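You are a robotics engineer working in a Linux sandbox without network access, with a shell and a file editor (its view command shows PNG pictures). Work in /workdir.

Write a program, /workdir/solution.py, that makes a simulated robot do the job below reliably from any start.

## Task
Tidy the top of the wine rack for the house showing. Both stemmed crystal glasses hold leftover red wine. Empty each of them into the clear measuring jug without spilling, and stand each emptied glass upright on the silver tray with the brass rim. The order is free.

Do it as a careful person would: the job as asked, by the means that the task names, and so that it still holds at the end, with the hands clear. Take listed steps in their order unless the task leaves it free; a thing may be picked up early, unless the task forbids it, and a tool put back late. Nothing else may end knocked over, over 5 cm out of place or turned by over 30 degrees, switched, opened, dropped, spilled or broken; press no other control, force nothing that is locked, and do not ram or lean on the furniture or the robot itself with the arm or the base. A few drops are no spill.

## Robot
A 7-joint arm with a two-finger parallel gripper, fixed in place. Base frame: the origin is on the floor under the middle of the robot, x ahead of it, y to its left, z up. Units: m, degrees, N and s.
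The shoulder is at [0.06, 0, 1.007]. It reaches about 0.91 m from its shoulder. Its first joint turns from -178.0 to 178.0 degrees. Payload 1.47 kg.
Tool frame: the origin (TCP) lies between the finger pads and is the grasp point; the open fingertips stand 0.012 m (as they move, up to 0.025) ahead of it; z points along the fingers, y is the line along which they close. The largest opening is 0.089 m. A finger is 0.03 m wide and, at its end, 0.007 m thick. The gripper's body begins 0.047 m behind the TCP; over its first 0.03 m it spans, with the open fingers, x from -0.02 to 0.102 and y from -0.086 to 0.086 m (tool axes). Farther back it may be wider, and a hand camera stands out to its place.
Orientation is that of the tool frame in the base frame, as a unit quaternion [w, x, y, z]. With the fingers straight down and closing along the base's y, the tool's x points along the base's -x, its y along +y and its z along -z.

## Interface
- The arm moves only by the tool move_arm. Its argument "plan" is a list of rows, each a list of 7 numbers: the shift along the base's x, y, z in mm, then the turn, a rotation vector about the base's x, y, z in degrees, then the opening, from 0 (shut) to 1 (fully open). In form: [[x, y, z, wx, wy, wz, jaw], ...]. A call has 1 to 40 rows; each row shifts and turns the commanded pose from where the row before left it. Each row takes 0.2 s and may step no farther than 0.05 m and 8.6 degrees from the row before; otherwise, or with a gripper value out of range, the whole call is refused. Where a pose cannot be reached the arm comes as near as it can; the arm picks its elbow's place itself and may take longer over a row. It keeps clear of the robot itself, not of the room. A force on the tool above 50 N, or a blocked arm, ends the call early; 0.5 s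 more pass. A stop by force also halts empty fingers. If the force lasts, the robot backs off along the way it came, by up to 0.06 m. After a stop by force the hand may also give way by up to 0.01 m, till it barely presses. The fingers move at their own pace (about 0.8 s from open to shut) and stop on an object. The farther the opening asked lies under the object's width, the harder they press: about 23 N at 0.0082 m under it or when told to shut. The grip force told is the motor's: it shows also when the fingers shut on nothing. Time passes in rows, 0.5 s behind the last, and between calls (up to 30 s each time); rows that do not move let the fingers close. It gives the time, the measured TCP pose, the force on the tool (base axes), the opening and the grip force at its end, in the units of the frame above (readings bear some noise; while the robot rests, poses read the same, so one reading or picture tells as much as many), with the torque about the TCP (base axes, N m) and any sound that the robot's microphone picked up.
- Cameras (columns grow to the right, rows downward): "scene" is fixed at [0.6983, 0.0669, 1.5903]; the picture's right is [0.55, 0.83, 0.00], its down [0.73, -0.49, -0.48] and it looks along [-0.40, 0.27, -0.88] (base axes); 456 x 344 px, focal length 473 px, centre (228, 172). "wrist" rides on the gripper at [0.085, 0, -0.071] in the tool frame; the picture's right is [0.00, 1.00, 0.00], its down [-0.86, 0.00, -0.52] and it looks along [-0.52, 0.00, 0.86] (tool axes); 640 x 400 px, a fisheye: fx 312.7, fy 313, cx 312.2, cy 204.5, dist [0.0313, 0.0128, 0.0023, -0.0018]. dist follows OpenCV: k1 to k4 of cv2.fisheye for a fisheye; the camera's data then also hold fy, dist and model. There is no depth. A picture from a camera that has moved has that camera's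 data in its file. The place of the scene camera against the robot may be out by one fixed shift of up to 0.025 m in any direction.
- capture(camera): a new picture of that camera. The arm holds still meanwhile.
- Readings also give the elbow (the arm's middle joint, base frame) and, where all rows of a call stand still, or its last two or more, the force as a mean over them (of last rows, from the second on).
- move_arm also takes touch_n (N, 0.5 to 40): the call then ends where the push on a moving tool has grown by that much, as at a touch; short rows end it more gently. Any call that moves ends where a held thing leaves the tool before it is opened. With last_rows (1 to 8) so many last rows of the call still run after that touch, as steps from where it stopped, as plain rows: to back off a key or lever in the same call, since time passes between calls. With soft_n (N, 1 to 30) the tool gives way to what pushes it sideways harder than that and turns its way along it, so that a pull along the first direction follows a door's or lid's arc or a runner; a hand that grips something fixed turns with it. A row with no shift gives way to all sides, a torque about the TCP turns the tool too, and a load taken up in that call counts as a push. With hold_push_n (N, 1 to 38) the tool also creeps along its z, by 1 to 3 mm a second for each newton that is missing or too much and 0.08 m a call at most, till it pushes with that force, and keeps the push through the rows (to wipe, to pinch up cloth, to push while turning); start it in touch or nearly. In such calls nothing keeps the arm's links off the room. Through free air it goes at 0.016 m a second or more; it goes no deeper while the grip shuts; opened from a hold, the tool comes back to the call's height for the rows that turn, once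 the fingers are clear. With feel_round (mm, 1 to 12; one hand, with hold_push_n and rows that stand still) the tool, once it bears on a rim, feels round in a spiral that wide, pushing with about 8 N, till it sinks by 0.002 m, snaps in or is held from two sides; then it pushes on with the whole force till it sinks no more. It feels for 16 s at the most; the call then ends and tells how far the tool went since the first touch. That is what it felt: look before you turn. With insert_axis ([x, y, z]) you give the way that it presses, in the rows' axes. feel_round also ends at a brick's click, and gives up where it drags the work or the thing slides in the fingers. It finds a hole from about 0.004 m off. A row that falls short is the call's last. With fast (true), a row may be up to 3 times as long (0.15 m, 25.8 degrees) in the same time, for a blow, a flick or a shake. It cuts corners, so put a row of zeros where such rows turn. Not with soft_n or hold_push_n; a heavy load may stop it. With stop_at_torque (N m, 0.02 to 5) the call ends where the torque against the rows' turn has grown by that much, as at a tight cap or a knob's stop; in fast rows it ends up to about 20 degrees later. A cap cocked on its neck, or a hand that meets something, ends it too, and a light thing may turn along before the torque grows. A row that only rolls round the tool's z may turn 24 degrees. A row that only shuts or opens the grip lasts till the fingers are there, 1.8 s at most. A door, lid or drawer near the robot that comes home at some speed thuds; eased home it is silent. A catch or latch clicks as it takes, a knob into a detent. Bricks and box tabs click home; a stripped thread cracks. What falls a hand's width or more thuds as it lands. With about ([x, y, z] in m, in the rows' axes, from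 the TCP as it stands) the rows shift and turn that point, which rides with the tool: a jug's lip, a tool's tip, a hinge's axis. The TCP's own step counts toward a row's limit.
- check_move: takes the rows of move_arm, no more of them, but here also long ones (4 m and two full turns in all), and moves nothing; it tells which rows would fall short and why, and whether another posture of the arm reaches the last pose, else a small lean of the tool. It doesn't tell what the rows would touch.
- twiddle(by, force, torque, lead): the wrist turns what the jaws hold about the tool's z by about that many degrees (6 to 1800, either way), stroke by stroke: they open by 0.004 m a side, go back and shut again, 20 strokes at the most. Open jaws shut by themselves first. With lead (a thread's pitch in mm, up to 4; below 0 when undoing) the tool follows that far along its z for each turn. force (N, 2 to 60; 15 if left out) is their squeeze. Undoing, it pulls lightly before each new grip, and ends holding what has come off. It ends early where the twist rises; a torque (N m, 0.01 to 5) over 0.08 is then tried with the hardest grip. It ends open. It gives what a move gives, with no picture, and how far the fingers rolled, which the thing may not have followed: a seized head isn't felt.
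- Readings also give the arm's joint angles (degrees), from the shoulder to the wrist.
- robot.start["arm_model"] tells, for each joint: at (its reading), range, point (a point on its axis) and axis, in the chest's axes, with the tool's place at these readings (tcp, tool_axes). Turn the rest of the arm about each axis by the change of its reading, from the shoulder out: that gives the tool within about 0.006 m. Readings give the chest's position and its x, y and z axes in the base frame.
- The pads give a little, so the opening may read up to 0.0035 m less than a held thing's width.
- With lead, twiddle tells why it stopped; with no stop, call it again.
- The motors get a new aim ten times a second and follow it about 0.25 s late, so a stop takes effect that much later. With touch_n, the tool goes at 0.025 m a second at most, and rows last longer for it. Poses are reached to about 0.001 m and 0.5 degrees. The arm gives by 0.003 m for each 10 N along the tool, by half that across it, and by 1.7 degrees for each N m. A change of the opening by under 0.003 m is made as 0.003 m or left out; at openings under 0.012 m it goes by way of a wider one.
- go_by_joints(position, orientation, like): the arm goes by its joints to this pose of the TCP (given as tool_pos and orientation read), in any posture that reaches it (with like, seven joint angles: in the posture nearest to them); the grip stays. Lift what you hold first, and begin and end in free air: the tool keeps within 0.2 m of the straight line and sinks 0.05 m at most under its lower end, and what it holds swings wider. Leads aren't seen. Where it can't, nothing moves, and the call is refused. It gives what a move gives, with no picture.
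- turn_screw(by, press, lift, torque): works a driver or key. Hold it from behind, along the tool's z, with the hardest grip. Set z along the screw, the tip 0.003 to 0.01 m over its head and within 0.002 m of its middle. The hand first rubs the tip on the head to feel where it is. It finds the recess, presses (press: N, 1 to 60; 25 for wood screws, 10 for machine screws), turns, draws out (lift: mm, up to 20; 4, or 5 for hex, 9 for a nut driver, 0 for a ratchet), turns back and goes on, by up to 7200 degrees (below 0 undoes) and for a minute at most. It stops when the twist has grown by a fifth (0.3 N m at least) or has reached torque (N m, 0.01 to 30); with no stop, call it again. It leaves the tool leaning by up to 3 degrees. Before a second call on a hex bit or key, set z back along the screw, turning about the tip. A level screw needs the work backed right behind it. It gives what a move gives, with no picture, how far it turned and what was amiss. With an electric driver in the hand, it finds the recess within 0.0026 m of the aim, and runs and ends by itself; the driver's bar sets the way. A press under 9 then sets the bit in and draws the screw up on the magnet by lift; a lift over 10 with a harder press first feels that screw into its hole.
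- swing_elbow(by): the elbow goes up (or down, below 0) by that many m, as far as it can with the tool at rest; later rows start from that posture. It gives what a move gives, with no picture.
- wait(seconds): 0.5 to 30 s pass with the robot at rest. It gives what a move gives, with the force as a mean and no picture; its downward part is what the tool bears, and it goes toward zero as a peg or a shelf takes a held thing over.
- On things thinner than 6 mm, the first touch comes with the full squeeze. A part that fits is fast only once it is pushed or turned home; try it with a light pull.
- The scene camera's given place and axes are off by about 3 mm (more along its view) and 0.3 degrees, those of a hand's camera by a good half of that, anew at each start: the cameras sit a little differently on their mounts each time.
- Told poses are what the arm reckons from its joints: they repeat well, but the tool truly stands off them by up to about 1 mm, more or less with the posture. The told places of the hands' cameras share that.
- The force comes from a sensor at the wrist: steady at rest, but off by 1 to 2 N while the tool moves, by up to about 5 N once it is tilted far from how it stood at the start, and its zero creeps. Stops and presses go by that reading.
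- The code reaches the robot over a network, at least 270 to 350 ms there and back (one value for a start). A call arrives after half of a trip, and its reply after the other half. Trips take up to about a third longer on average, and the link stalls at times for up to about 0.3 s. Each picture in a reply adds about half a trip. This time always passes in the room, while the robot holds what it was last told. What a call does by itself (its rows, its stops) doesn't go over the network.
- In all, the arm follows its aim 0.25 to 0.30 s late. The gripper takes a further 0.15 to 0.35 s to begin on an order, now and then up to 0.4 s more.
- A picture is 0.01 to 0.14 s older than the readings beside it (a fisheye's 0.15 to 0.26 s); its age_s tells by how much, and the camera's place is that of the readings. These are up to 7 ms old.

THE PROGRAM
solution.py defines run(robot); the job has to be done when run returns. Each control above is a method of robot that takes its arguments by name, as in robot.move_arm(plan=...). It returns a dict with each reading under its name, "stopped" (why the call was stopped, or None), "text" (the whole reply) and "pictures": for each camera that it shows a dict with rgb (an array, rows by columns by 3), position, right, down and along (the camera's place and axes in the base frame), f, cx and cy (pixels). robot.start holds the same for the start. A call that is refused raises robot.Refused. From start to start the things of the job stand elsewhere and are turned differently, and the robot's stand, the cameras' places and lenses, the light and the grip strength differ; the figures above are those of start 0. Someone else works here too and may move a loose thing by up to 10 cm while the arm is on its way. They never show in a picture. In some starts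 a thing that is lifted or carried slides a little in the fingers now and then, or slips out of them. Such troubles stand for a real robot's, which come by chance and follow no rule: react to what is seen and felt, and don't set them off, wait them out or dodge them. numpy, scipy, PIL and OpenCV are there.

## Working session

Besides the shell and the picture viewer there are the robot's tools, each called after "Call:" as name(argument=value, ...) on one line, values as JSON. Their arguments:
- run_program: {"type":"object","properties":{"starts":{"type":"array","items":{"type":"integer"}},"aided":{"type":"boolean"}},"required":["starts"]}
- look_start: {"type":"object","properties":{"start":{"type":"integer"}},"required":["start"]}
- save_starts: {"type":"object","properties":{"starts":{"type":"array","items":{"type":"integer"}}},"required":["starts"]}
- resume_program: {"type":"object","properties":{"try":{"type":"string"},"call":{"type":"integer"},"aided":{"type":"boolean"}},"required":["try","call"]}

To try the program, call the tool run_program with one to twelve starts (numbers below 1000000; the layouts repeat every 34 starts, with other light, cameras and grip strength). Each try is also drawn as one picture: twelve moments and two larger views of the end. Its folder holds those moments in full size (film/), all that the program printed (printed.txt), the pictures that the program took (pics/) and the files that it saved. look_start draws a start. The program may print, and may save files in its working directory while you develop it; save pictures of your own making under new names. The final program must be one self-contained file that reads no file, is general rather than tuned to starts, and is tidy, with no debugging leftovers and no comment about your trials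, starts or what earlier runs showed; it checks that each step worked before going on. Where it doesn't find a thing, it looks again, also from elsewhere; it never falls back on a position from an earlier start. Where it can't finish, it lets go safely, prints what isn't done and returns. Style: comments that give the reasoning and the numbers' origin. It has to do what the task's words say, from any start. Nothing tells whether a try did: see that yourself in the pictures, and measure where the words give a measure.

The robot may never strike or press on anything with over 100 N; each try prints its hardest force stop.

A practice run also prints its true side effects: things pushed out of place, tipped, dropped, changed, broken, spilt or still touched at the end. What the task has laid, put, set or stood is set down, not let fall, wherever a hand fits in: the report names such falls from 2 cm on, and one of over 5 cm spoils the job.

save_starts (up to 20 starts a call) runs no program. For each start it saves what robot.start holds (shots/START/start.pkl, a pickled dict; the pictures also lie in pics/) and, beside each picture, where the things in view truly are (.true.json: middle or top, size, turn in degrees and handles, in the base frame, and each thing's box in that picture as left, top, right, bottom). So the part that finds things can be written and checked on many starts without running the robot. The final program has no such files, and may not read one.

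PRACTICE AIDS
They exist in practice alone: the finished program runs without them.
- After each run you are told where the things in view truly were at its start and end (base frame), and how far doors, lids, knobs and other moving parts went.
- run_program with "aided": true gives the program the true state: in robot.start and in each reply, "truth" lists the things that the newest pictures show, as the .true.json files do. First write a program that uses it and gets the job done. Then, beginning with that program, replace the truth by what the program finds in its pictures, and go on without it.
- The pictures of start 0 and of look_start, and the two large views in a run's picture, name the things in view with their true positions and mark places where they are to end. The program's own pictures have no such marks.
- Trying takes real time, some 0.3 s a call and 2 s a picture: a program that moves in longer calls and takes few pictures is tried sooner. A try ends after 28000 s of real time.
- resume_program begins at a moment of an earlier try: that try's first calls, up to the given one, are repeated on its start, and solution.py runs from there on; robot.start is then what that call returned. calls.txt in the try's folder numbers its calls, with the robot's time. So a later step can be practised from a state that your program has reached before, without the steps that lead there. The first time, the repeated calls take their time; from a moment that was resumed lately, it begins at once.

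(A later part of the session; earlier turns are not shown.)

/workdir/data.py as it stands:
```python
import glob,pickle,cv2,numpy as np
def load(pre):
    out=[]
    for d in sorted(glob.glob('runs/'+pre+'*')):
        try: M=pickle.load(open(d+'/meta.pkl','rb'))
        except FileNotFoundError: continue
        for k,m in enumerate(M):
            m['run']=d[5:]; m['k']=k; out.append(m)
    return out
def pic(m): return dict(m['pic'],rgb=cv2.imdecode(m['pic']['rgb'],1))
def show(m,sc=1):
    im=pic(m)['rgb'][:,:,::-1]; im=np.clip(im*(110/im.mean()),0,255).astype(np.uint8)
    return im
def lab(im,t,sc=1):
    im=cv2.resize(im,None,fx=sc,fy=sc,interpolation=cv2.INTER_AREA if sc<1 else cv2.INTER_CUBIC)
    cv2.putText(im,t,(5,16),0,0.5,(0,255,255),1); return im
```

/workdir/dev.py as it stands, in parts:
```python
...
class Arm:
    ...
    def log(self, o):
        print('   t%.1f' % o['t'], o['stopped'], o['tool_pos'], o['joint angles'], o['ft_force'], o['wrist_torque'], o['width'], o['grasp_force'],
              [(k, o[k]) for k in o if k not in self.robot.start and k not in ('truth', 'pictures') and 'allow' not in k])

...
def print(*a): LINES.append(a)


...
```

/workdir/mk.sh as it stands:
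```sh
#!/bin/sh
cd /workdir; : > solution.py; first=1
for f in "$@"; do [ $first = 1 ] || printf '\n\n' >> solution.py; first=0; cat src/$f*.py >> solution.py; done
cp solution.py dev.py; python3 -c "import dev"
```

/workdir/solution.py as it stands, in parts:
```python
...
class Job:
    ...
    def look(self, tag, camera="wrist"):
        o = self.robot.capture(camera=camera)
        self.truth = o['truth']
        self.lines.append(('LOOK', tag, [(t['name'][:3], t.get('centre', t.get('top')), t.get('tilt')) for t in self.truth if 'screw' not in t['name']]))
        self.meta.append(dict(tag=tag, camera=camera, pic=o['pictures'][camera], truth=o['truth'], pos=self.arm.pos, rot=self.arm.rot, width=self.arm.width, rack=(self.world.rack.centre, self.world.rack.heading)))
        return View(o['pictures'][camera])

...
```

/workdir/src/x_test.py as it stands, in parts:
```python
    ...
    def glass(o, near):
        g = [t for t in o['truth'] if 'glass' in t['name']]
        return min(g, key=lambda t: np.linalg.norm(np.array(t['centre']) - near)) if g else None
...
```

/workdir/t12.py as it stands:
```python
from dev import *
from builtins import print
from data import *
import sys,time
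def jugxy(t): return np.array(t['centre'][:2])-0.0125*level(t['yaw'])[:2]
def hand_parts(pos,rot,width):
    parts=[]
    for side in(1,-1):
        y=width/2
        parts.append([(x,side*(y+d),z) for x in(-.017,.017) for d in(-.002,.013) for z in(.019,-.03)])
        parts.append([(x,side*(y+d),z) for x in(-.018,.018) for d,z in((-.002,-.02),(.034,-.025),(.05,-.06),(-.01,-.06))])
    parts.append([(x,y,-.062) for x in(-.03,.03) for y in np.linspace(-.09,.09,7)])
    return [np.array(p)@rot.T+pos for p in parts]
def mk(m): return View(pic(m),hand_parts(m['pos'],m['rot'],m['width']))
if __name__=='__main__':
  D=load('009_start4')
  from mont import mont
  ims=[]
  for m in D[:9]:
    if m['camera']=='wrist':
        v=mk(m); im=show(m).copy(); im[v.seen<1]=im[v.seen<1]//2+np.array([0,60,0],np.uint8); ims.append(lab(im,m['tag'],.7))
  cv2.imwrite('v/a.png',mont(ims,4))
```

```bash
cd /workdir && cp -r src src_aided && cp dev.py dev_old.py && sed -i 's/^from dev import/from dev_old import/' t12.py && rm src/f_aided.py src/x_test.py src/y_test.py
cat > src/a_base.py <<'EOF'
"""Empty both wine glasses into the measuring jug and stand them on the tray.

The job goes in rounds. A round looks over the rack with the hand camera, takes one glass by its
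bowl, pours it out by rolling the hand over the jug and sets it down on the tray by touch. A step
that does not check out ends the round: the glass is put back, and the next round looks afresh.

Glasses and jug are clear and the cameras give no depth, so things are found by laying the
outlines of their known shapes over the edges in the pictures.

Units are metres and degrees, in the base frame unless said otherwise. A heading is an angle
about the vertical, from the base's x; a pitch is how far the fingers point below level.
"""
import cv2
import numpy as np
from scipy.spatial.transform import Rotation

UP = np.array([0.0, 0.0, 1.0])

# Shapes of the things, measured off calibrated pictures. Names in _Z are heights over the floor,
# names in _H heights over the thing's own foot.
RACK_SIZE = (0.595, 0.362)  # over the rail that runs round the top; the wall is right behind it
TOP_Z, RAIL_Z, RAIL_WIDTH = 0.735, 0.766, 0.019
TRAY_SIZE = (0.336, 0.302)  # along the middle of the brass rim
TRAY_Z, TRAY_RIM_Z = 0.740, 0.7635
GLASS_H, RIM_R, BOWL_R, FOOT_R = 0.138, 0.028, 0.031, 0.0305
GLASS_PROFILE = [(0.0, FOOT_R), (0.043, 0.008), (0.071, 0.012), (0.083, 0.022), (0.097, 0.028),
                 (0.113, BOWL_R), (GLASS_H, RIM_R)]  # (height, radius)
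JUG_H, JUG_R, JUG_BASE_R = 0.145, 0.060, 0.046
SPOUT_R, HANDLE_R, HANDLE_H = 0.073, 0.100, 0.133  # reach from the jug's axis; top of the handle

# The pads take the bowl below its widest part. There it widens upwards, so a glass that slips
# wedges itself tighter, and it still hangs from above its centre of mass.
GRIP_H = 0.097
SET_BACK = 0.004  # the pads reach farther ahead of the TCP than behind it
FULL_OPENING = 0.089
OPENING = 0.082  # 10 mm of play on either side of the bowl
# 8 mm under the bowl's width gives about 23 N. Told to shut, the fingers would follow the taper
# and squeeze a sliding glass out upwards.
SQUEEZE = 0.050


class Trouble(Exception):
    """A step did not work out."""


def level(heading):
    a = np.radians(heading)
    return np.array([np.cos(a), np.sin(a), 0.0])


def at(point, z):
    return np.array([point[0], point[1], z])


def apart(points, point):
    """Distance as seen from above."""
    return np.linalg.norm(points[..., :2] - point[:2], axis=-1)


def turn(axis, degrees):
    return Rotation.from_rotvec(np.asarray(axis) * degrees, degrees=True).as_matrix()


def turn_between(start, stop):
    return Rotation.from_matrix(stop @ start.T).as_rotvec(degrees=True)


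def tool_axes(heading, pitch):
    """The tool's axes as columns, with the fingers closing level and the camera on top."""
    p = np.radians(pitch)
    z = level(heading) * np.cos(p) - UP * np.sin(p)
    x = level(heading) * np.sin(p) + UP * np.cos(p)
    return np.column_stack([x, np.cross(z, x), z])


def ring(radius, n):
    a = np.linspace(0, 2 * np.pi, n, endpoint=False)
    return radius * np.column_stack([np.cos(a), np.sin(a), np.zeros(n)])


class Rect:
    """A level rectangle. Its axes run along it, to the robot's left, and back, from the robot."""

    def __init__(self, centre, heading, size):
        self.centre, self.size = at(centre, 0.0), size
        if level(heading - 90) @ self.centre < 0:
            heading += 180
        self.heading = heading % 360
        self.along, self.back = level(heading), level(heading - 90)

    def point(self, along, back, z=0.0):
        return self.centre + along * self.along + back * self.back + z * UP

    def local(self, points):
        d = points - self.centre
        return d @ self.along, d @ self.back

    def margin(self, points):
        """How far inside the outline the points are; below zero outside."""
        a, b = self.local(points)
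        return np.minimum(self.size[0] / 2 - np.abs(a), self.size[1] / 2 - np.abs(b))


class Glass:
    """A glass that stands on the rack or the tray."""

    def __init__(self, foot, full):
        self.foot, self.full = foot, full


class Hold:
    """How a glass sits in the hand: its rim's middle in tool axes, and the pitch that rights it.

    Between two flat pads it can only slide and pivot about the line along which they close.
    """

    def __init__(self, rim, pitch):
        self.rim, self.pitch = rim, pitch
        self.axis = UP @ tool_axes(0, pitch)
        self.foot = rim - GLASS_H * self.axis
        self.grip_h = -self.foot @ self.axis

    @classmethod
    def planned(cls, pitch):
        return cls(np.array([SET_BACK, 0, GLASS_H - GRIP_H]) @ tool_axes(0, pitch), pitch)

    def surface(self):
        """Points on the glass, in tool axes."""
        points = np.vstack([ring(r, 12) + h * UP for h, r in GLASS_PROFILE])
        return points @ tool_axes(0, self.pitch) + self.foot

    def pose(self, foot, heading):
        """The pose of the tool that has the glass upright with its foot at this point."""
        rot = tool_axes(heading, self.pitch)
        return foot - rot @ self.foot, rot

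    def lip(self, rot):
        """The rim's lowest point as an offset from the TCP, and the level way the wine leaves."""
        axis = rot @ self.axis
        way = at(axis, 0) / np.linalg.norm(axis[:2])
        down = axis[2] * way - (axis @ way) * UP
        return rot @ self.rim + RIM_R * down, way
EOF
cat > src/b_view.py <<'EOF'
# ---- Pictures ----------------------------------------------------------------------------------

class View:
    """A picture, prepared so that brightness, colour cast and grain matter little."""

    def __init__(self, picture):
        self.camera = picture
        self.eye = np.array(picture["position"], float)
        self.axes = np.array([picture["right"], picture["down"], picture["along"]], float)
        rgb = picture["rgb"].astype(np.float32)
        # Logarithms of colour ratios ignore shading; taking off the median removes the cast.
        soft = np.log(cv2.GaussianBlur(rgb, (0, 0), 1.0) + 4)
        red = soft[..., 0] + soft[..., 2] - 2 * soft[..., 1]  # high on mahogany, low on brass
        yellow = soft[..., 1] - soft[..., 2]
        self.red, self.yellow = red - np.median(red), yellow - np.median(yellow)
        grey = cv2.GaussianBlur(rgb.mean(axis=2), (0, 0), 0.9)
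        self.light = grey / np.median(grey)
        self.seen = np.ones(grey.shape, np.float32)
        # Edges of glass are faint, so only an edge's direction counts once it is over the grain.
        # Squaring that direction as a complex number makes both sides of a thin line agree.
        root = np.sqrt(self.light)
        slope = cv2.Sobel(root, -1, 1, 0) + 1j * cv2.Sobel(root, -1, 0, 1)
        unit = slope / np.hypot(np.abs(slope), 0.03 + 1.5 * np.median(np.abs(slope)))
        self.steps, self.lines = (
            cv2.GaussianBlur(np.dstack([f.real, f.imag]).astype(np.float32), (0, 0), 0.8)
            for f in (unit, unit ** 2))

    def project(self, points):
        c = self.camera
        x, y, z = np.moveaxis((points - self.eye) @ self.axes.T, -1, 0)
        if c.get("model") == "fisheye":
            r = np.hypot(x, y) + 1e-9
            t = np.minimum(np.arctan2(r, z), 1.4)  # beyond the picture the polynomial folds back
            s = t * np.polyval([*c["dist"][::-1], 1.0], t * t) / r
        else:
            s = 1 / np.maximum(z, 1e-3)
        return c["cx"] + c["f"] * x * s, c["cy"] + c.get("fy", c["f"]) * y * s

    def hide(self, points):
        """Leave out what lies behind the hull of these points."""
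        corners = np.column_stack(self.project(points)).astype(np.int32)
        cv2.fillConvexPoly(self.seen, cv2.convexHull(corners), 0)

    def sample(self, images, points):
        """The images' values at a two-dimensional array of points, and which points are seen."""
        u, v = (a.astype(np.float32) for a in self.project(points))
        seen = cv2.remap(self.seen, u, v, cv2.INTER_LINEAR) > 0.99
        return [cv2.remap(image, u, v, cv2.INTER_LINEAR, borderMode=cv2.BORDER_REPLICATE)
                for image in images], seen

    def trace(self, curves, signed):
        """How well edges follow each closed curve, from -1 to 1.

        Signed, it is positive where the inside is the lighter side; otherwise any line counts.
        """
        u, v = self.project(curves)
        place = u + 1j * v
        inward = -1j * (np.roll(place, -1, axis=-1) - np.roll(place, 1, axis=-1))
        inward /= np.abs(inward) + 1e-9
        (field,), seen = self.sample([self.steps if signed else self.lines], curves)
        wanted = inward if signed else inward ** 2
        return ((field[..., 0] * wanted.real + field[..., 1] * wanted.imag) * seen).mean(axis=-1)


def outline(size, grow):
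    """Points along the four sides of a rectangle, without its rounded corners."""
    a, b = size[0] / 2, size[1] / 2
    s, t = (np.arange(0.025 - half, half - 0.02, 0.006) for half in (a, b))
    return np.vstack([np.column_stack([s, np.full_like(s, k * (b + grow))]) for k in (1, -1)]
                     + [np.column_stack([np.full_like(t, k * (a + grow)), t]) for k in (1, -1)])


def fit_rect(view, size, z, bands, guess):
    """The level rectangle at height z that best fits bands of colour along its outline.

    A band is (colour, distance outside the outline, weight). The picture is redrawn as a map of
    that height, and the bands slide over the map at each heading: coarsely first, then finely.
    """
    def search(centre, half, step, headings):
        cells = step * np.arange(-int(half / step), int(half / step) + 1)
        plane = np.dstack(np.meshgrid(centre[0] + cells, centre[1] + cells, z))
        images, seen = view.sample([view.red, view.yellow], plane)
        maps = {colour: np.clip(image, -0.25, 0.25) * seen  # no single glint may decide
                for colour, image in zip(("red", "yellow"), images)}
        n = int(np.hypot(*size) / 2 / step) + 8
        results = []
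        for heading in headings:
            kernels = {band[0]: np.zeros((2 * n + 1, 2 * n + 1), np.float32) for band in bands}
            for colour, grow, weight in bands:
                points = outline(size, grow) @ turn(UP, heading)[:2, :2].T
                columns, rows = np.rint(points / step).astype(int).T + n
                np.add.at(kernels[colour], (rows, columns), weight / len(points))
            score = sum(cv2.filter2D(maps[colour], -1, kernel, borderType=cv2.BORDER_CONSTANT)
                        for colour, kernel in kernels.items())
            peak = np.unravel_index(np.argmax(score), score.shape)
            results.append((float(score[peak]), plane[peak], heading))
        return max(results, key=lambda result: result[0])

    if guess is None:  # anywhere within the arm's reach
        _, centre, heading = search((0.3, 0.0), 1.0, 0.005, np.arange(0, 180, 3))
    else:
        headings = guess.heading + np.arange(-15, 16, 3)
        _, centre, heading = search(guess.centre, 0.45, 0.004, headings)
    score, centre, heading = search(centre, 0.4, 0.002, heading + np.arange(-2, 2.1, 0.5))
    return score, Rect(centre, heading, size)


def find_rack(view, guess):
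    """The rail's outer edge: mahogany inside, wall or floor outside. A true fit scores 0.07 up."""
    bands = [("red", -0.009, 0.5), ("red", -0.003, 0.5), ("red", 0.003, -0.5), ("red", 0.009, -0.5)]
    return fit_rect(view, RACK_SIZE, RAIL_Z, bands, guess)


def find_tray(view, guess):
    """The brass rim: a yellow line with mahogany outside it. Seen whole, it scores 0.14 up."""
    bands = [("red", 0.008, 0.5), ("red", 0.0, -0.5),
             ("yellow", 0.0, 1.0), ("yellow", -0.01, -0.5), ("yellow", 0.01, -0.5)]
    return fit_rect(view, TRAY_SIZE, TRAY_RIM_Z, bands, guess)
EOF
cat > src/c_find.py <<'EOF'
# ---- Glasses and jug ---------------------------------------------------------------------------
# Heights and radii in this part are those of the edges as they show in pictures.

def circles(centres, radius, axes=UP, n=32):
    first = np.cross(axes, [0.6, 0.8, 0.0])
    first /= np.linalg.norm(first, axis=-1, keepdims=True)
    second, points = np.cross(axes, first), ring(radius, n)
    return (centres[:, None] + points[:, :1] * first[..., None, :]
            + points[:, 1:2] * second[..., None, :])


def climb(score, start, spread, rounds):
    """The peak of a rough score near a first guess, by ever narrower clouds of samples."""
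    chance, best, spread = np.random.default_rng(0), np.array(start, float), np.array(spread, float)
    for _ in range(rounds):
        cloud = np.vstack([best, best + spread * chance.standard_normal((300, len(best)))])
        scores = score(cloud)
        top = np.argsort(-scores)[:25]
        best, spread = cloud[top[0]], (spread + cloud[top].std(axis=0)) / 2
    return float(scores[top[0]]), best


def wine_share(view, feet, axes=UP):
    """How much of the bowl's middle is dark: wine has under 0.3 of the picture's median light."""
    (light,), seen = view.sample([view.light], circles(feet + 0.088 * axes, 0.008, axes, 8))
    return (np.clip((0.5 - light) / 0.2, 0, 1) * seen).mean(axis=1)


def glass_score(view, feet):
    """How well an upright glass fits at each place: about 0.9 full, 0.65 empty, 0.35 by chance.

    The rim is multiplied with the parts under it, so that no single circle passes for a glass.
    """
    rim = view.trace(circles(feet + 0.137 * UP, 0.0262), False)
    foot = view.trace(circles(feet + 0.003 * UP, FOOT_R), True)
    wine = -view.trace(circles(feet + 0.105 * UP, 0.025), True)
    bottom = view.trace(circles(feet + 0.066 * UP, 0.019), True)  # pale in an empty glass
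    full = wine_share(view, feet)
    rim, foot, wine, bottom = np.maximum([rim, foot, wine, bottom], 0)
    return np.sqrt(rim * (foot + wine * full + bottom * (1 - full) / 2))


def jug_score(view, feet):
    """The jug's pale rim and its base, which is light when empty and dark with wine in it."""
    rim = view.trace(circles(feet + 0.144 * UP, 0.0575, n=48), False)
    rim -= view.trace(circles(feet + 0.144 * UP, 0.055, n=48), True) / 2
    return rim + np.abs(view.trace(circles(feet + 0.013 * UP, 0.048, n=48), True))


def rim_seen(view, feet, height, radius):
    return view.sample([], circles(feet + height * UP, radius, n=8))[1].mean(axis=1)


def pooled(views, score, height, radius):
    """A score's mean over the views that show a place. False fits do not agree between views."""
    def mean(feet):
        seen = sum(rim_seen(view, feet, height, radius) for view in views)
        return sum(score(view, feet) for view in views) / np.maximum(seen, 1)
    return mean


def standing_out(score, places, count, gap):
    """Those of the best places, this gap apart, that beat the next best by a quarter."""
    scores, peaks = score(places), []
    for _ in range(count + 1):
        peaks.append(climb(score, places[np.argmax(scores)], [0.002, 0.002, 0], rounds=2))
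        scores[apart(places, peaks[-1][1]) < gap] = -1
    return [foot for best, foot in peaks[:count] if best > 1.25 * peaks[count][0]]


def handle_headings(views, foot):
    """Every heading at which the jug's handle, with the spout across from it, fits about best."""
    headings = np.arange(0, 360, 4)
    turns = np.array([turn(UP, heading).T for heading in headings])
    bar = [(r, -0.0105, 0.129) for r in np.linspace(0.064, 0.09, 8)]
    bar += [(r, 0.0105, 0.129) for r in np.linspace(0.09, 0.064, 8)]
    spout = [(0.75 * abs(s) - SPOUT_R, s, 0.144) for s in np.linspace(0.034, -0.034, 18)]
    scores = np.mean([view.trace(foot + np.array(bar) @ turns, True)
                      + view.trace(foot + np.array(spout) @ turns, False) for view in views], axis=0)
    return headings[scores > scores.max() - 0.15]


def wine_left(view, pos, rot, hold):
    """Whether an upright glass in the hand has wine in it, down to a small puddle.

    The bottom of a clean bowl is lighter than the picture's median; a puddle takes 40 % off.
    """
    axis = rot @ hold.axis
    bottom = pos + rot @ hold.foot + 0.074 * axis
    rings = np.vstack([circles(bottom[None], radius, axis, 12) for radius in (0.002, 0.005)])
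    (light,), _ = view.sample([view.light], rings)
    return np.median(light) < 0.8


def fit_hold(view, pos, rot, guess):
    """How the glass sits between the fingers, good to about 2 mm and 3 degrees.

    Also gives how well that fits: a true fit scores 1.3 or more.
    """
    axis, side = rot @ guess.axis, rot[:, 1]
    frame = np.array([np.cross(side, axis), side, axis])
    full = wine_share(view, (pos + rot @ guess.foot)[None], axis)[0] > 0.5

    def pose(x):  # x: the rim's shift ahead, aside and up, then the lean ahead and aside
        axes = axis + x[:, 3:] @ frame[:2]
        return pos + rot @ guess.rim + x[:, :3] @ frame, axes / np.linalg.norm(axes, axis=1)[:, None]

    def score(x, n=48):
        rims, axes = pose(x)
        edge = circles(rims - 0.001 * axes, 0.0247, axes, n)  # from close by, the rim's inner edge
        total = view.trace(edge, True) + view.trace(edge, False)
        if full:  # the edge of the wine is a circle too, but it is dark all the way round inside
            (light,), _ = view.sample([view.light], circles(rims, 0.022, axes, n))
            total -= 1.5 * np.maximum((light < 0.33).mean(axis=1) - 0.5, 0)
        else:
            total += 0.7 * view.trace(circles(rims - 0.072 * axes, 0.019, axes, n), True)
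        return total - 0.3 * np.linalg.norm(x[:, 3:], axis=1)  # in doubt, it has not pivoted

    # The pads reach from the rim, 40 mm up, to where the bowl gets narrower than the squeeze.
    grid = np.stack(np.meshgrid(np.arange(-0.012, 0.0121, 0.001), np.arange(-0.006, 0.0061, 0.001),
                                np.arange(-0.04, 0.015, 0.002), 0.0, 0.0), axis=-1).reshape(-1, 5)
    starts = [np.zeros(5)]
    for lean in (-0.55, -0.25, 0, 0.25, 0.55):
        cloud = grid + (0.027 * lean, 0, 0, lean, 0)  # it pivots about 27 mm under the rim
        starts.append(cloud[np.argmax(score(cloud, 20))])
    fits = [climb(score, start, [0.001, 0.001, 0.002, 0.06, 0.04], rounds=8) for start in starts]
    quality, x = max(fits, key=lambda fit: fit[0])
    rim = rot.T @ (pose(x[None])[0][0] - pos)
    return quality, Hold(rim, guess.pitch - np.degrees(np.arctan(x[3])))
EOF
python3 - <<'EOF'
import numpy as np
exec(open('/workdir/src/a_base.py').read())
h=Hold.planned(25); rot=tool_axes(40,25)
axis=rot@h.axis; side=rot[:,1]; ahead=np.cross(side,axis); print(axis,ahead,level(40),h.grip_h)
a=axis+0.2*ahead; a/=np.linalg.norm(a); t=rot.T@a; print(np.degrees(np.arctan2(-t[2],t[0])), 25-np.degrees(np.arctan(0.2)))
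EOF
```

```text
[-9.62417855e-18  2.11736832e-17  1.00000000e+00] [-7.66044443e-01 -6.42787610e-01  6.23763270e-18] [0.76604444 0.64278761 0.        ] 0.09699999999999999
36.309932474020215 13.690067525979785
```

```bash
cd /workdir && sed -i 's/frame = np.array(\[np.cross(side, axis), side, axis\])/frame = np.array([np.cross(axis, side), side, axis])/' src/c_find.py
cat > src/d_arm.py <<'EOF'
# ---- The arm -----------------------------------------------------------------------------------
# A pose is a pair: the TCP's place and the tool's axes.

def line(start, stop, speed):
    """Poses 0.2 s apart that ease in and out, so that the wine does not slosh."""
    shift, w = stop[0] - start[0], turn_between(start[1], stop[1])
    # Half a cosine peaks at pi/2 times its mean pace; a row may turn by 8.6 degrees.
    n = int(max(np.linalg.norm(shift) / (0.2 * speed), np.linalg.norm(w) / 8) * np.pi / 2) + 2
    shares = (1 - np.cos(np.pi * np.arange(1, n + 1) / n)) / 2
    return [(start[0] + share * shift, turn(w, share) @ start[1]) for share in shares]


def filled_in(poses):
    """The same path with its long steps broken up."""
    path = poses[:1]
    for start, stop in zip(poses, poses[1:]):
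        path += line(start, stop, 0.1) if np.linalg.norm(stop[0] - start[0]) > 0.02 else [stop]
    return path


class Arm:
    def __init__(self, robot):
        self.robot, self.opening = robot, FULL_OPENING
        self.note(robot.start)
        model, chest = robot.start["arm_model"], np.array(robot.start["chest position"])
        self.zero = np.array(model["at"], float)
        self.points = np.array(model["point"]) + chest
        self.axes = np.array(model["axis"]) / np.linalg.norm(model["axis"], axis=1, keepdims=True)
        self.home = np.array(model["tcp"]) + chest, np.array(model["tool_axes"]).T

    def note(self, reply):
        self.pos = np.array(reply["tool_pos"], float)
        self.rot = Rotation.from_quat(np.roll(reply["orientation"], -1)).as_matrix()
        self.width, self.force = reply["width"], reply["grasp_force"]
        return reply

    def azimuth(self, point):
        x, y = point[:2] - self.points[0, :2]
        return np.degrees(np.arctan2(y, x))

    def forward(self, joints):
        """The tool's pose at these joint angles, and each joint's point and axis."""
        turns = Rotation.from_rotvec(self.axes * (joints - self.zero)[:, None], degrees=True)
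        rot, shift, points, axes = np.eye(3), np.zeros(3), [], []
        for point, axis, r in zip(self.points, self.axes, turns.as_matrix()):
            points.append(rot @ point + shift)
            axes.append(rot @ axis)
            shift = shift + rot @ (point - r @ point)
            rot = rot @ r
        return rot @ self.home[0] + shift, rot @ self.home[1], np.array(points), np.array(axes)

    def posture(self, pos, rot):
        """Joint angles for a pose, with the elbow up and so clear of the rack; None if too far."""
        joints = np.array([self.azimuth(pos) - 15, 15, 0, 110, 55, 65, -110.0])
        free = [0, 1, 3, 4, 5, 6]  # the third joint would swing the elbow out
        for _ in range(25):
            p, r, points, axes = self.forward(joints)
            error = np.r_[pos - p, np.radians(turn_between(r, rot))]
            if np.linalg.norm(error) < 1e-3:
                return joints
            jac = np.vstack([np.cross(axes, p - points).T, axes.T])[:, free]
            step = np.degrees(np.linalg.solve(jac.T @ jac + 1e-4 * np.eye(6), jac.T @ error))
            joints[free] += step * min(1, 20 / np.abs(step).max())
        return None

    def strain(self, *poses):
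        """0 while elbow and wrist are well inside their ranges, up to 1 near their ends."""
        easy = {3: (65, 135, 30), 5: (45, 105, 30), 6: (-145, 145, 25)}  # low, high, slack
        worst = 0
        for pose in poses:
            joints = self.posture(*pose)
            if joints is None:
                return np.inf
            for i, (low, high, slack) in easy.items():
                worst = max(worst, (low - joints[i]) / slack, (joints[i] - high) / slack)
        return worst if worst < 1 else np.inf

    def rows(self, poses):
        jaw = self.opening / FULL_OPENING
        return [[*((stop[0] - start[0]) * 1000).tolist(), *turn_between(start[1], stop[1]).tolist(), jaw]
                for start, stop in zip([(self.pos, self.rot)] + poses, poses)]

    def reaches(self, poses):
        return "fall short" not in self.robot.check_move(plan=self.rows(poses))["text"]

    def follow(self, poses, **options):
        """Run through poses, one a row. Tells why that ended early, or gives None."""
        for first in range(0, len(poses), 40):
            part = poses[first:first + 40]
            reply = self.note(self.robot.move_arm(plan=self.rows(part), **options))
            if reply["stopped"]:
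                return reply["stopped"]
            miss = np.linalg.norm(self.pos - part[-1][0])
            if miss > 0.006:  # well over what the arm gives under a glass
                return f"the hand ended {miss * 1000:.0f} mm short"
        return None

    def go(self, *stops, speed=0.12, **options):
        starts = [(self.pos, self.rot), *stops]
        why = self.follow([p for leg in zip(starts, stops) for p in line(*leg, speed)], **options)
        if why:
            raise Trouble(f"a move was cut short: {why}")

    def jump(self, pos, rot):
        """Go through free air to a pose, and into the posture that the plans reckon with."""
        joints = self.posture(pos, rot)
        if joints is None:
            raise Trouble("a viewpoint is out of reach")
        quat = np.roll(Rotation.from_matrix(rot).as_quat(), 1)
        try:
            self.note(self.robot.go_by_joints(position=pos.tolist(), orientation=quat.tolist(),
                                              like=joints.tolist()))
        except self.robot.Refused:
            self.go((pos, rot))

    def grip(self, opening):
        self.opening = opening
        self.note(self.robot.move_arm(plan=[[0, 0, 0, 0, 0, 0, opening / FULL_OPENING]] * 3))
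EOF
cat > src/e_plan.py <<'EOF'
# ---- Plans -------------------------------------------------------------------------------------

CARRY_Z = TRAY_Z + JUG_H + 0.02  # a carried glass passes over the jug, the tallest thing here
TRAVEL_Z = CARRY_Z + GRIP_H
LOOK_TILT = 25  # the wine is some 30 mm under the rim and first runs at about 45 degrees
LAST_TILT = 115  # the bowl narrows to its rim by 7 degrees, so it drains only well past level
# The lip points nearly along the line of the pads. Tipped forward instead, the glass would hang
# its weight about that line and pivot.
LIP_ANGLE = 75
POUR_GAP = 0.018  # three times the error in the jug's place


def hand_balls(opening):
    """Balls (x, y, z, radius) in tool axes that cover fingers, palm, camera and wrist."""
    half, balls = opening / 2, []
    for side in (1, -1):
        balls += [(x, side * (half + 0.005), z, 0.007)
                  for x in (-0.009, 0.009) for z in (0.012, -0.002, -0.016)]
        balls += [(0, side * (half + 0.014), -0.030, 0.018), (0, side * (half + 0.022), -0.048, 0.020),
                  (0, side * (half + 0.022), -0.068, 0.021), (0, side * 0.015, -0.068, 0.022),
                  (0, side * 0.045, -0.090, 0.028), (0, side * 0.020, -0.100, 0.042),
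                  (0, side * 0.020, -0.130, 0.042)]
    balls += [(0.085, 0, -0.073, 0.027), (0.075, 0, -0.100, 0.020)]
    balls += [(0, 0, z, 0.052) for z in (-0.17, -0.21, -0.25)]
    return np.array(balls)


def hand_outlines(opening):
    """Corners, in tool axes, of the convex parts of the hand that its camera sees."""
    half, parts = opening / 2, [[(x, y, -0.062) for x in (-0.03, 0.03) for y in np.linspace(-0.09, 0.09, 7)]]
    pad = ((-0.002, 0.019), (0.013, 0.019), (-0.002, -0.03), (0.013, -0.03))
    knuckle = ((-0.002, -0.02), (0.034, -0.025), (0.05, -0.06), (-0.01, -0.06))
    for side in (1, -1):
        parts += [[(x, side * (half + out), z) for x in (-0.017, 0.017) for out, z in corners]
                  for corners in (pad, knuckle)]
    return [np.array(part) for part in parts]


def laden_balls(hold):
    glass = np.pad(hold.surface(), ((0, 0), (0, 1)), constant_values=0.001)
    return np.vstack([hand_balls(2 * BOWL_R), glass])


def column(pos, rot):
    """Poses on the way straight up from this one, till the fingers are over the rims."""
    return [(pos + height * UP, rot) for height in (0, 0.02, 0.04, 0.06, 0.09)]


class World:
    """What stands where. A glass in the hand is not in it."""

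    def __init__(self, rack, tray):
        self.rack, self.tray = rack, tray
        self.jug, self.handles, self.glasses = None, [], []

    def places(self, radius):
        """A 3 mm grid of all places where a foot of this radius fits inside the rail."""
        a, b = (np.arange(-half, half, 0.003) for half in np.array(RACK_SIZE) / 2 - radius - 0.008)
        places = self.rack.point(*(m.reshape(-1, 1) for m in np.meshgrid(a, b)))
        places[:, 2] = np.where(self.tray.margin(places) > 0, TRAY_Z, TOP_Z)
        return places

    def glass_places(self, others):
        places = self.places(FOOT_R)
        free = apart(places, self.jug) > JUG_R + RIM_R - 0.008
        for glass in others:
            free &= apart(places, glass.foot) > 2 * RIM_R
        return places[free]

    def find_things(self, views):
        """Take the jug and the glasses from these views, as far as they stand out clearly."""
        self.jug, self.glasses = None, []
        jugs = standing_out(pooled(views, jug_score, JUG_H, JUG_R), self.places(JUG_BASE_R), 1, 0.02)
        if jugs:
            self.jug, self.handles = jugs[0], handle_headings(views, jugs[0])
            score = pooled(views, glass_score, GLASS_H, RIM_R)
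            wine = pooled(views, wine_share, 0.088, 0.008)
            self.glasses = [Glass(foot, wine(foot[None])[0] > 0.5)
                            for foot in standing_out(score, self.glass_places([]), 2, 2 * RIM_R)]

    def changed(self, view):
        """Whether this view shows the jug or a glass away from its known place."""
        things = [(self.jug, jug_score, JUG_H, JUG_R, self.places(JUG_BASE_R))]
        for glass in self.glasses:
            places = self.glass_places([other for other in self.glasses if other is not glass])
            things.append((glass.foot, glass_score, GLASS_H, RIM_R, places))
        for foot, score, height, radius, places in things:
            if rim_seen(view, foot[None], height, radius)[0] > 0.7:
                gaps = apart(places, foot)
                # A thing may be moved by 10 cm; 12 mm is twice the error in its place.
                here, elsewhere = places[gaps < 0.012], places[(gaps > 0.015) & (gaps < 0.11)]
                if len(here) and score(view, elsewhere).max() > score(view, here).max() + 0.1:
                    return True
        return False

    def posts(self, without):
        """Upright cylinders (x, y, radius, top) that cover the things."""
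        posts = [(*g.foot[:2], BOWL_R, g.foot[2] + GLASS_H) for g in self.glasses if g is not without]
        posts.append((*self.jug[:2], JUG_R + 0.002, self.jug[2] + JUG_H))
        for heading in self.handles:
            parts = ((0.070, 0.013, HANDLE_H), (HANDLE_R - 0.011, 0.013, HANDLE_H),
                     (0.025 - SPOUT_R, 0.025, JUG_H))
            posts += [(*(self.jug + out * level(heading))[:2], radius, self.jug[2] + height)
                      for out, radius, height in parts]
        return np.array(posts)

    def clearance(self, balls, poses, without=None):
        """The smallest gap between the balls, at all of these poses, and the things or the wall."""
        centres = np.vstack([balls[:, :3] @ rot.T + pos for pos, rot in poses])
        posts = self.posts(without)
        out = np.linalg.norm(centres[:, None, :2] - posts[:, :2], axis=2) - posts[:, 2]
        over = centres[:, 2:] - posts[:, 3]
        gaps = np.hypot(np.maximum(out, 0), np.maximum(over, 0)) + np.minimum(np.maximum(out, over), 0)
        wall = RACK_SIZE[1] / 2 - self.rack.local(centres)[1]
        return float((np.minimum(gaps.min(axis=1), wall) - np.tile(balls[:, 3], len(poses))).min())


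def cheapest_first(options):
    return [option[1:] for option in sorted(options, key=lambda o: o[0]) if np.isfinite(option[0])]


def awkwardness(arm, pos, rot, heading):
    """The hand works sideways, some 70 degrees left of the arm's own line: pointing straight out,
    the wrist would meet the robot's body. Strain counts at the pose and at carrying height."""
    return 2 * arm.strain((pos, rot), (at(pos, TRAVEL_Z), rot)) + abs(heading - arm.azimuth(pos) - 70) / 300


def plan_grasps(arm, world, glasses):
    """Ways (glass, heading, pitch) to come down on a glass with open fingers.

    A low pitch is best: the pads then lie across the bowl, and a roll of the wrist pours.
    """
    options = []
    for glass in glasses:
        for pitch in (25, 35, 45):
            for heading in arm.azimuth(glass.foot) + np.arange(15, 125, 5):
                pos, rot = Hold.planned(pitch).pose(glass.foot, heading)
                gap = world.clearance(hand_balls(OPENING), column(pos, rot), without=glass)
                if gap > 0.004:
                    cost = max(0, 0.018 - gap) / 0.005 + ((pitch - 25) / 12) ** 2
                    options.append((cost + awkwardness(arm, pos, rot, heading), glass, heading, pitch))
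    return cheapest_first(options)


def plan_ease(world, hold, pos, rot):
    """A small level shift that brings the glass's foot out from under the rail or the tray's rim.

    Both overhang, and a foot that stands close to them would catch on the way up.
    """
    balls, options = laden_balls(hold), []
    for shift in [np.zeros(3), *ring(0.005, 16), *ring(0.010, 16), *ring(0.015, 16)]:
        foot = pos + shift + rot @ hold.foot
        gap = min(world.rack.margin(foot) - RAIL_WIDTH - FOOT_R,
                  abs(world.tray.margin(foot)) - 0.004 - FOOT_R,
                  world.clearance(balls, column(pos + shift, rot)))
        options.append((0.1 * np.linalg.norm(shift) - min(gap, 0.009), shift))
    return cheapest_first(options)[0][0]


def pour_path(world, hold, heading):
    """Poses that tip the glass by 2.5 degrees a row, and the height that the wine falls from.

    The lip stays just short of the jug's middle, as low as the things round it allow. The first
    pose stands back and high, where the camera sees the jug past the glass.
    """
    upright, balls = tool_axes(heading, hold.pitch), laden_balls(hold)
    tilts, poses, lifts = np.arange(LOOK_TILT, LAST_TILT + 1, 2.5), [], []
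    for tilt in tilts:
        rot = turn(level(heading - LIP_ANGLE + 90), tilt) @ upright
        offset, way = hold.lip(rot)
        pos = world.jug + JUG_H * UP - (0.012 if poses else 0.055) * way - offset
        lift = 0.025 if poses else CARRY_Z - (pos + balls[:, :3] @ rot.T)[:, 2].min()
        while world.clearance(balls, [(pos + lift * UP, rot)]) < POUR_GAP:
            lift += 0.003
            if lift > 0.19:  # higher than the whole glass: the wall is in the way
                return [], np.inf
        poses.append((pos, rot))
        lifts.append(lift)
    # Each pose is as high as its neighbours need, since the arm cuts corners between rows.
    lifts = np.array([max(lifts[max(i - 1, 0):i + 2]) for i in range(len(lifts))])
    return [(pos + lift * UP, rot) for (pos, rot), lift in zip(poses, lifts)], lifts[tilts > 42].max()


def plan_pours(arm, world, hold):
    """Ways (heading, poses) to pour, by a short fall of the wine and an easy posture."""
    options = []
    for offset in np.arange(30, 111, 10):
        heading = arm.azimuth(world.jug) + offset
        poses, fall = pour_path(world, hold, heading)
        options.append((fall / 0.04 + arm.strain(*poses[::12]) + abs(offset - 70) / 300, heading, poses))
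    return cheapest_first(options)


def room_to_stand(world, hold, foot, heading):
    poses = column(*hold.pose(foot, heading))
    return min(world.clearance(balls, poses) for balls in (laden_balls(hold), hand_balls(OPENING)))


def plan_places(arm, world, hold):
    """Ways (foot, heading) to stand the glass on the tray, clear of the rest and far from the jug.

    The spots keep the foot some 6 cm from the rim.
    """
    options = []
    for along in (-0.06, 0.0, 0.06):
        for back in (-0.055, 0.0, 0.055):
            foot = world.tray.point(along, back, TRAY_Z)
            for heading in arm.azimuth(foot) + np.arange(25, 86, 15):
                gap = room_to_stand(world, hold, foot, heading)
                if gap > 0.008:
                    cost = max(0, 0.04 - gap) / 0.01 - 2 * apart(foot, world.jug)
                    cost += awkwardness(arm, *hold.pose(foot, heading), heading) / 2
                    options.append((cost, foot, heading))
    return cheapest_first(options)
EOF
cat > src/f_job.py <<'EOF'
# ---- The job -----------------------------------------------------------------------------------

ROUNDS = 14  # one for each glass and one to check the result; the rest are for second attempts
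# Places of the hand camera (along and back from the rack's middle, height) with the hand's heading
# against the rack's. Each sees the top from a side that the one before did not; two usually do.
VIEWPOINTS = [(-0.10, -0.12, 1.22, -80), (-0.25, -0.06, 1.14, -55), (-0.04, -0.14, 1.18, -85),
              (-0.20, -0.15, 1.17, -70), (-0.14, -0.02, 1.20, -60)]
CAMERA = np.array([0.085, 0, -0.071])  # in tool axes


class Carried:
    """The glass in the hand: where it came from, and how it sat when the fingers took it."""

    def __init__(self, origin, planned, seen, width):
        self.origin, self.planned, self.seen, self.width = origin, planned, seen, width
        self.hold = planned

    def update(self, seen):
        """Only the change since the first picture counts, which cancels the camera's own error.

        Changes within the noise of the fit are left out.
        """
        shift, pivot = (seen.rim - self.seen.rim) * (1, 0, 1), seen.pitch - self.seen.pitch
        self.hold = Hold(self.planned.rim + shift * (np.linalg.norm(shift) > 0.003),
                         self.planned.pitch + pivot * (abs(pivot) > 4))

    def firm(self, width):
        """Whether the grip is still good for a full glass.

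        10 mm higher the pads are on the straight part of the bowl and no longer wedge it. Lower
        down the bowl narrows fast, and 2 mm less width have taken a quarter of the squeeze.
        """
        return (-0.007 < self.hold.grip_h - GRIP_H < 0.010 and width > self.width - 0.002
                and abs(self.hold.pitch - self.planned.pitch) < 9)


class Job:
    def __init__(self, robot):
        self.robot, self.arm = robot, Arm(robot)
        self.world = self.carried = None

    def picture(self, camera="wrist"):
        return View(self.arm.note(self.robot.capture(camera=camera))["pictures"][camera])

    def past_hand(self, view):
        """The same view without the hand and what it holds."""
        arm = self.arm
        held = [self.carried.hold.surface()] if self.carried else []
        for points in hand_outlines(arm.width) + held:
            view.hide(points @ arm.rot.T + arm.pos)
        return view

    def find_furniture(self):
        """Find tray and rack; where the first pictures do not show them, turn the hand and look."""
        pos, rot = self.arm.pos, self.arm.rot
        views = [View(picture) for picture in self.robot.start["pictures"].values()]
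        for swing in (0, 40, 80, -40):
            if swing:
                self.arm.go((pos, turn(UP, swing) @ rot))
                views = [self.picture(), self.picture("scene")]
            score, tray = max((find_tray(view, None) for view in views), key=lambda fit: fit[0])
            if score > 0.11:
                _, rack = max((find_rack(view, tray) for view in views), key=lambda fit: fit[0])
                if rack.margin(tray.centre) > 0.1:  # the tray lies on the rack
                    return World(rack, tray)
        raise Trouble("the tray and the rack were not found")

    def survey(self):
        """Look down on the rack from one viewpoint after another till two in a row agree."""
        self.world = world = self.world or self.find_furniture()
        views = []
        for along, back, z, heading in VIEWPOINTS:
            rot = tool_axes(world.rack.heading + heading, 60)  # the camera looks 31 degrees lower
            self.arm.jump(world.rack.point(along, back, z) - rot @ CAMERA, rot)
            view = self.past_hand(self.picture())
            if not views:
                self.follow_tray(view)
                score, rack = find_rack(view, world.rack)
                world.rack = rack if score > 0.09 else world.rack
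            views.append(view)
            if len(views) > 1:
                world.find_things(views[-2:])
                if len(world.glasses) == 2:
                    return
        world.find_things(views)
        if world.jug is None:
            raise Trouble("the jug was not found")

    def follow_tray(self, view, least=0.14):
        score, tray = find_tray(view, self.world.tray)
        if score > least:
            self.world.tray = tray

    def left_to_do(self):
        return [g for g in self.world.glasses if g.full or self.world.tray.margin(g.foot) < 0]

    def take(self):
        """Take the glass that is easiest to get at, and lift it to carrying height."""
        arm, world = self.arm, self.world
        for glass, heading, pitch in plan_grasps(arm, world, self.left_to_do()):
            hold = Hold.planned(pitch)
            pos, rot = hold.pose(glass.foot, heading)
            hover = pos + 0.085 * UP - 0.03 * level(heading)  # the fingertips just over the rims
            way_in = [(at(hover, TRAVEL_Z), rot), (hover, rot)]
            if arm.reaches(way_in + [(pos, rot), (at(pos, TRAVEL_Z), rot)]):
                break
        else:
            raise Trouble("there is no room to take a glass")
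        arm.opening = OPENING
        arm.go(*way_in)

        view = self.past_hand(self.picture())
        score, foot = climb(lambda feet: glass_score(view, feet), glass.foot, [0.003, 0.003, 0], rounds=3)
        if score < 0.45 or apart(foot, glass.foot) > 0.010 or world.changed(view):
            raise Trouble("things no longer stand where they were seen")
        pos, rot = hold.pose(foot, heading)
        arm.go((pos + 0.075 * UP, rot), speed=0.08)
        arm.go((pos, rot), speed=0.04, touch_n=5)  # the force reads up to 2 N off while moving

        quality, seen = fit_hold(self.picture(), arm.pos, arm.rot, hold)
        if quality < 1.0 or np.linalg.norm(seen.rim - hold.rim) > 0.008:
            raise Trouble("the glass is not between the fingers")
        arm.grip(SQUEEZE)
        if not 0.054 < arm.width < 2 * BOWL_R:
            arm.grip(OPENING)
            raise Trouble("the fingers did not close on the bowl")
        world.glasses.remove(glass)
        shift = plan_ease(world, hold, pos, rot)
        self.carried = Carried((foot + shift, heading), hold, seen, arm.width)

        arm.go((pos + 0.004 * UP, rot), (pos + shift + 0.005 * UP, rot),
               (pos + shift + 0.04 * UP, rot), speed=0.03, touch_n=8)  # up to just over the rail
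        self.check_grip()
        self.rise()

    def feel_glass(self):
        if self.arm.width < SQUEEZE + 0.002 and self.arm.force < 2:
            self.carried = None
            raise Trouble("the glass is no longer in the hand")

    def look_at_glass(self):
        """Bring the hold up to date. Gives the view, and whether it showed the glass clearly."""
        arm, view = self.arm, self.picture()
        self.feel_glass()
        quality, seen = fit_hold(view, arm.pos, arm.rot, self.carried.seen)
        if quality > 1.0:
            self.carried.update(seen)
        return view, quality > 1.0

    def check_grip(self):
        view, clear = self.look_at_glass()
        if not (clear and self.carried.firm(self.arm.width)):
            raise Trouble("the glass has slid in the fingers")
        return view

    def rise(self):
        """Straight up till the hand and its glass are over everything on the rack."""
        arm = self.arm
        z = CARRY_Z - (arm.rot @ self.carried.hold.foot)[2] if self.carried else TRAVEL_Z
        if arm.pos[2] < z - 0.005:
            arm.go((at(arm.pos, z), arm.rot), speed=0.1)

    def pour(self):
        """Tip the glass out over the jug and right it again."""
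        arm, world, carried = self.arm, self.world, self.carried
        for heading, poses in plan_pours(arm, world, carried.hold):
            rot = tool_axes(heading, carried.hold.pitch)
            upright = at(poses[0][0], CARRY_Z - (rot @ carried.hold.foot)[2]), rot
            if arm.reaches([upright] + poses[::4]):
                break
        else:
            raise Trouble("there is no room to pour")
        arm.go(upright, poses[0])
        try:
            if world.changed(self.past_hand(self.check_grip())):
                raise Trouble("things no longer stand where they were seen")
            poses = pour_path(world, carried.hold, heading)[0] or poses
            middle = len(poses) // 2
            why = arm.follow(filled_in(poses[:middle]))
            if not why and not carried.firm(arm.width):
                why = "the glass has slid in the fingers"
            why = why or arm.follow(filled_in(poses[middle:]) + poses[-1:] * 12)  # 2.4 s to drain
            if why:
                raise Trouble(f"the pour was broken off: {why}")
        finally:
            # Back the way it came, so that last drops fall into the jug.
            reached = np.argmin([np.linalg.norm(turn_between(arm.rot, r)) for _, r in poses])
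            arm.follow(filled_in([(arm.pos, arm.rot)] + poses[reached::-2]) + line(poses[0], upright, 0.1))

    def empty(self):
        """Pour till the bowl looks clean. Gives the last view."""
        arm = self.arm
        view = self.check_grip()
        for _ in range(3):
            if not wine_left(view, arm.pos, arm.rot, self.carried.hold):
                return view
            self.pour()
            view, _ = self.look_at_glass()
        return view

    def set_down(self, places):
        """Stand the glass by touch at the first of these places that is in reach and free."""
        arm, blocked = self.arm, []
        for foot, heading in places:
            hold = self.carried.hold
            pos, rot = hold.pose(foot, heading)
            way = [(pos + 0.04 * UP, rot)]  # the foot just over the rail
            if apart(pos, arm.pos) > 0.03 or arm.pos[2] > pos[2] + 0.08:
                over = at(pos, pos[2] + CARRY_Z - foot[2])
                way = [(at(arm.pos, max(arm.pos[2], over[2])), arm.rot), (over, rot)] + way
            if any(apart(foot, spot) < 0.05 for spot in blocked) or not arm.reaches(way + [(pos, rot)]):
                continue
            arm.go(*way)
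            self.feel_glass()
            # Down by 2 mm a row: the stop comes 0.3 s late, which adds some 10 N to the touch.
            touched = arm.follow([(pos + height * UP, rot) for height in np.arange(0.038, -0.03, -0.002)], touch_n=3)
            self.feel_glass()
            if touched and arm.pos[2] - pos[2] < 0.015:  # the tray's rim would stop it 23 mm high
                return self.let_go()
            blocked.append(foot)
        raise Trouble("there is no room to set the glass down")

    def let_go(self):
        self.arm.grip(OPENING)
        if self.arm.width < OPENING - 0.004:
            self.arm.grip(OPENING)
        self.carried = None

    def put_on_tray(self, view):
        self.follow_tray(self.past_hand(view), least=0.09)  # the hand hides part of the rim
        self.set_down(plan_places(self.arm, self.world, self.carried.hold))

    def clear_hand(self):
        """Put a glass that is still held back where it stood, or else on the tray, and rise."""
        if self.carried:
            hold, origin = self.carried.hold, self.carried.origin
            back = [origin] if room_to_stand(self.world, hold, *origin) > -0.003 else []
            self.set_down(back + plan_places(self.arm, self.world, hold))
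        if self.arm.width < OPENING - 0.004:
            self.let_go()
        self.rise()


def run(robot):
    job, undone = Job(robot), "the rack could not be made out"
    for _ in range(ROUNDS):
        try:
            job.clear_hand()
            job.survey()
            left, missing = len(job.left_to_do()), 2 - len(job.world.glasses)
            undone = f"glasses still to do: {left}; glasses not found upright: {missing}"
            if not left and not missing:
                print("Both glasses are empty and stand on the tray.")
                return
            if not left:
                break
            job.take()
            job.put_on_tray(job.empty())
        except (Trouble, robot.Refused) as trouble:
            print(f"Starting the step afresh: {trouble}")
    try:
        job.clear_hand()
    except (Trouble, robot.Refused) as trouble:
        print(f"The hand could not be cleared: {trouble}")
    print(f"Not done. At the last look: {undone}.")
EOF
cat > src/z_debug.py <<'EOF'
import pickle, time, traceback, builtins
LINES, META = [], []
def log(*a): LINES.append(' '.join(str(np.round(x, 4).tolist()) if isinstance(x, (np.ndarray, float, np.floating)) else str(x) for x in a))
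def print(*a): log('PRINT', *a); builtins.print(*a)
def wrap(owner, name, show):
    f = getattr(owner, name) if owner else globals()[name]
    def g(*a, **k):
        t = time.process_time(); r = f(*a, **k); s = show(r, *a)
        if s is not None: log(name, '(%.1fs)' % (time.process_time() - t), *s)
        return r
    if owner: setattr(owner, name, g)
    else: globals()[name] = g
def _note(o, arm, _):
    tr = [(t['name'][:3], t['centre'], t.get('tilt')) for t in o.get('truth', []) if 'glass' in t['name'] or 'jug' in t['name']]
    for t in o.get('truth', []):
        if 'glass' in t['name'] and np.linalg.norm(np.array(t['centre']) - arm.pos) < 0.08:
            tr = ['HELD', np.round(1e3 * (arm.rot.T @ (np.array(t['centre']) - arm.pos))), t['tilt']]
    if o['pictures'] and o['t'] > 0:
        for c, p in o['pictures'].items():
            META.append(dict(tag=traceback.extract_stack()[-4].name, camera=c, pic=p, truth=o.get('truth', []), pos=arm.pos, rot=arm.rot, width=arm.width))
        return ['PIC', len(META) - 1, META[-1]['tag'], *tr]
    return ['  t%.1f' % o['t'], o['stopped'], o['tool_pos'], o['joint angles'], o['ft_force'], o['width'], o['grasp_force'], [(k, o[k]) for k in o if 'sound' in k or 'heard' in k], *(tr if 'HELD' in tr[:1] else [])]
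wrap(Arm, 'note', _note)
wrap(Arm, 'reaches', lambda r, *a: None if r else ['NO'])
wrap(None, 'find_tray', lambda r, *a: [r[0], r[1].centre, r[1].heading])
wrap(None, 'find_rack', lambda r, *a: [r[0], r[1].centre, r[1].heading])
wrap(World, 'find_things', lambda r, w, v: [w.jug, w.handles, *[x for g in w.glasses for x in (g.foot, g.full)]])
wrap(World, 'changed', lambda r, *a: [r])
wrap(None, 'fit_hold', lambda r, v, p, rot, g: [r[0], 'rim', np.round(1e3 * (r[1].rim - g.rim), 1), 'dh', round(1e3 * (r[1].grip_h - g.grip_h), 1), 'dpitch', round(r[1].pitch - g.pitch, 1)])
wrap(None, 'wine_left', lambda r, *a: [r])
wrap(None, 'plan_grasps', lambda r, *a: [len(r)] + ([r[0][0].foot, r[0][1], r[0][2]] if r else []))
wrap(None, 'plan_pours', lambda r, *a: [len(r)] + ([r[0][0]] if r else []))
wrap(None, 'plan_places', lambda r, *a: [len(r)] + (list(r[0]) if r else []))
wrap(None, 'plan_ease', lambda r, *a: [r])
_run = run
def run(robot):
    try: _run(robot)
    except Exception: log(traceback.format_exc()); raise
    finally:
        for m in META: m['pic'] = dict(m['pic'], rgb=cv2.imencode('.png', m['pic']['rgb'])[1])
        open('log.txt', 'w').write('\n'.join(LINES) + '\n'); pickle.dump(META, open('meta.pkl', 'wb'))
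EOF
./mk.sh a_ b_ c_ d_ e_ f_ z_ && wc -l solution.py
```

```text
1039 solution.py
```

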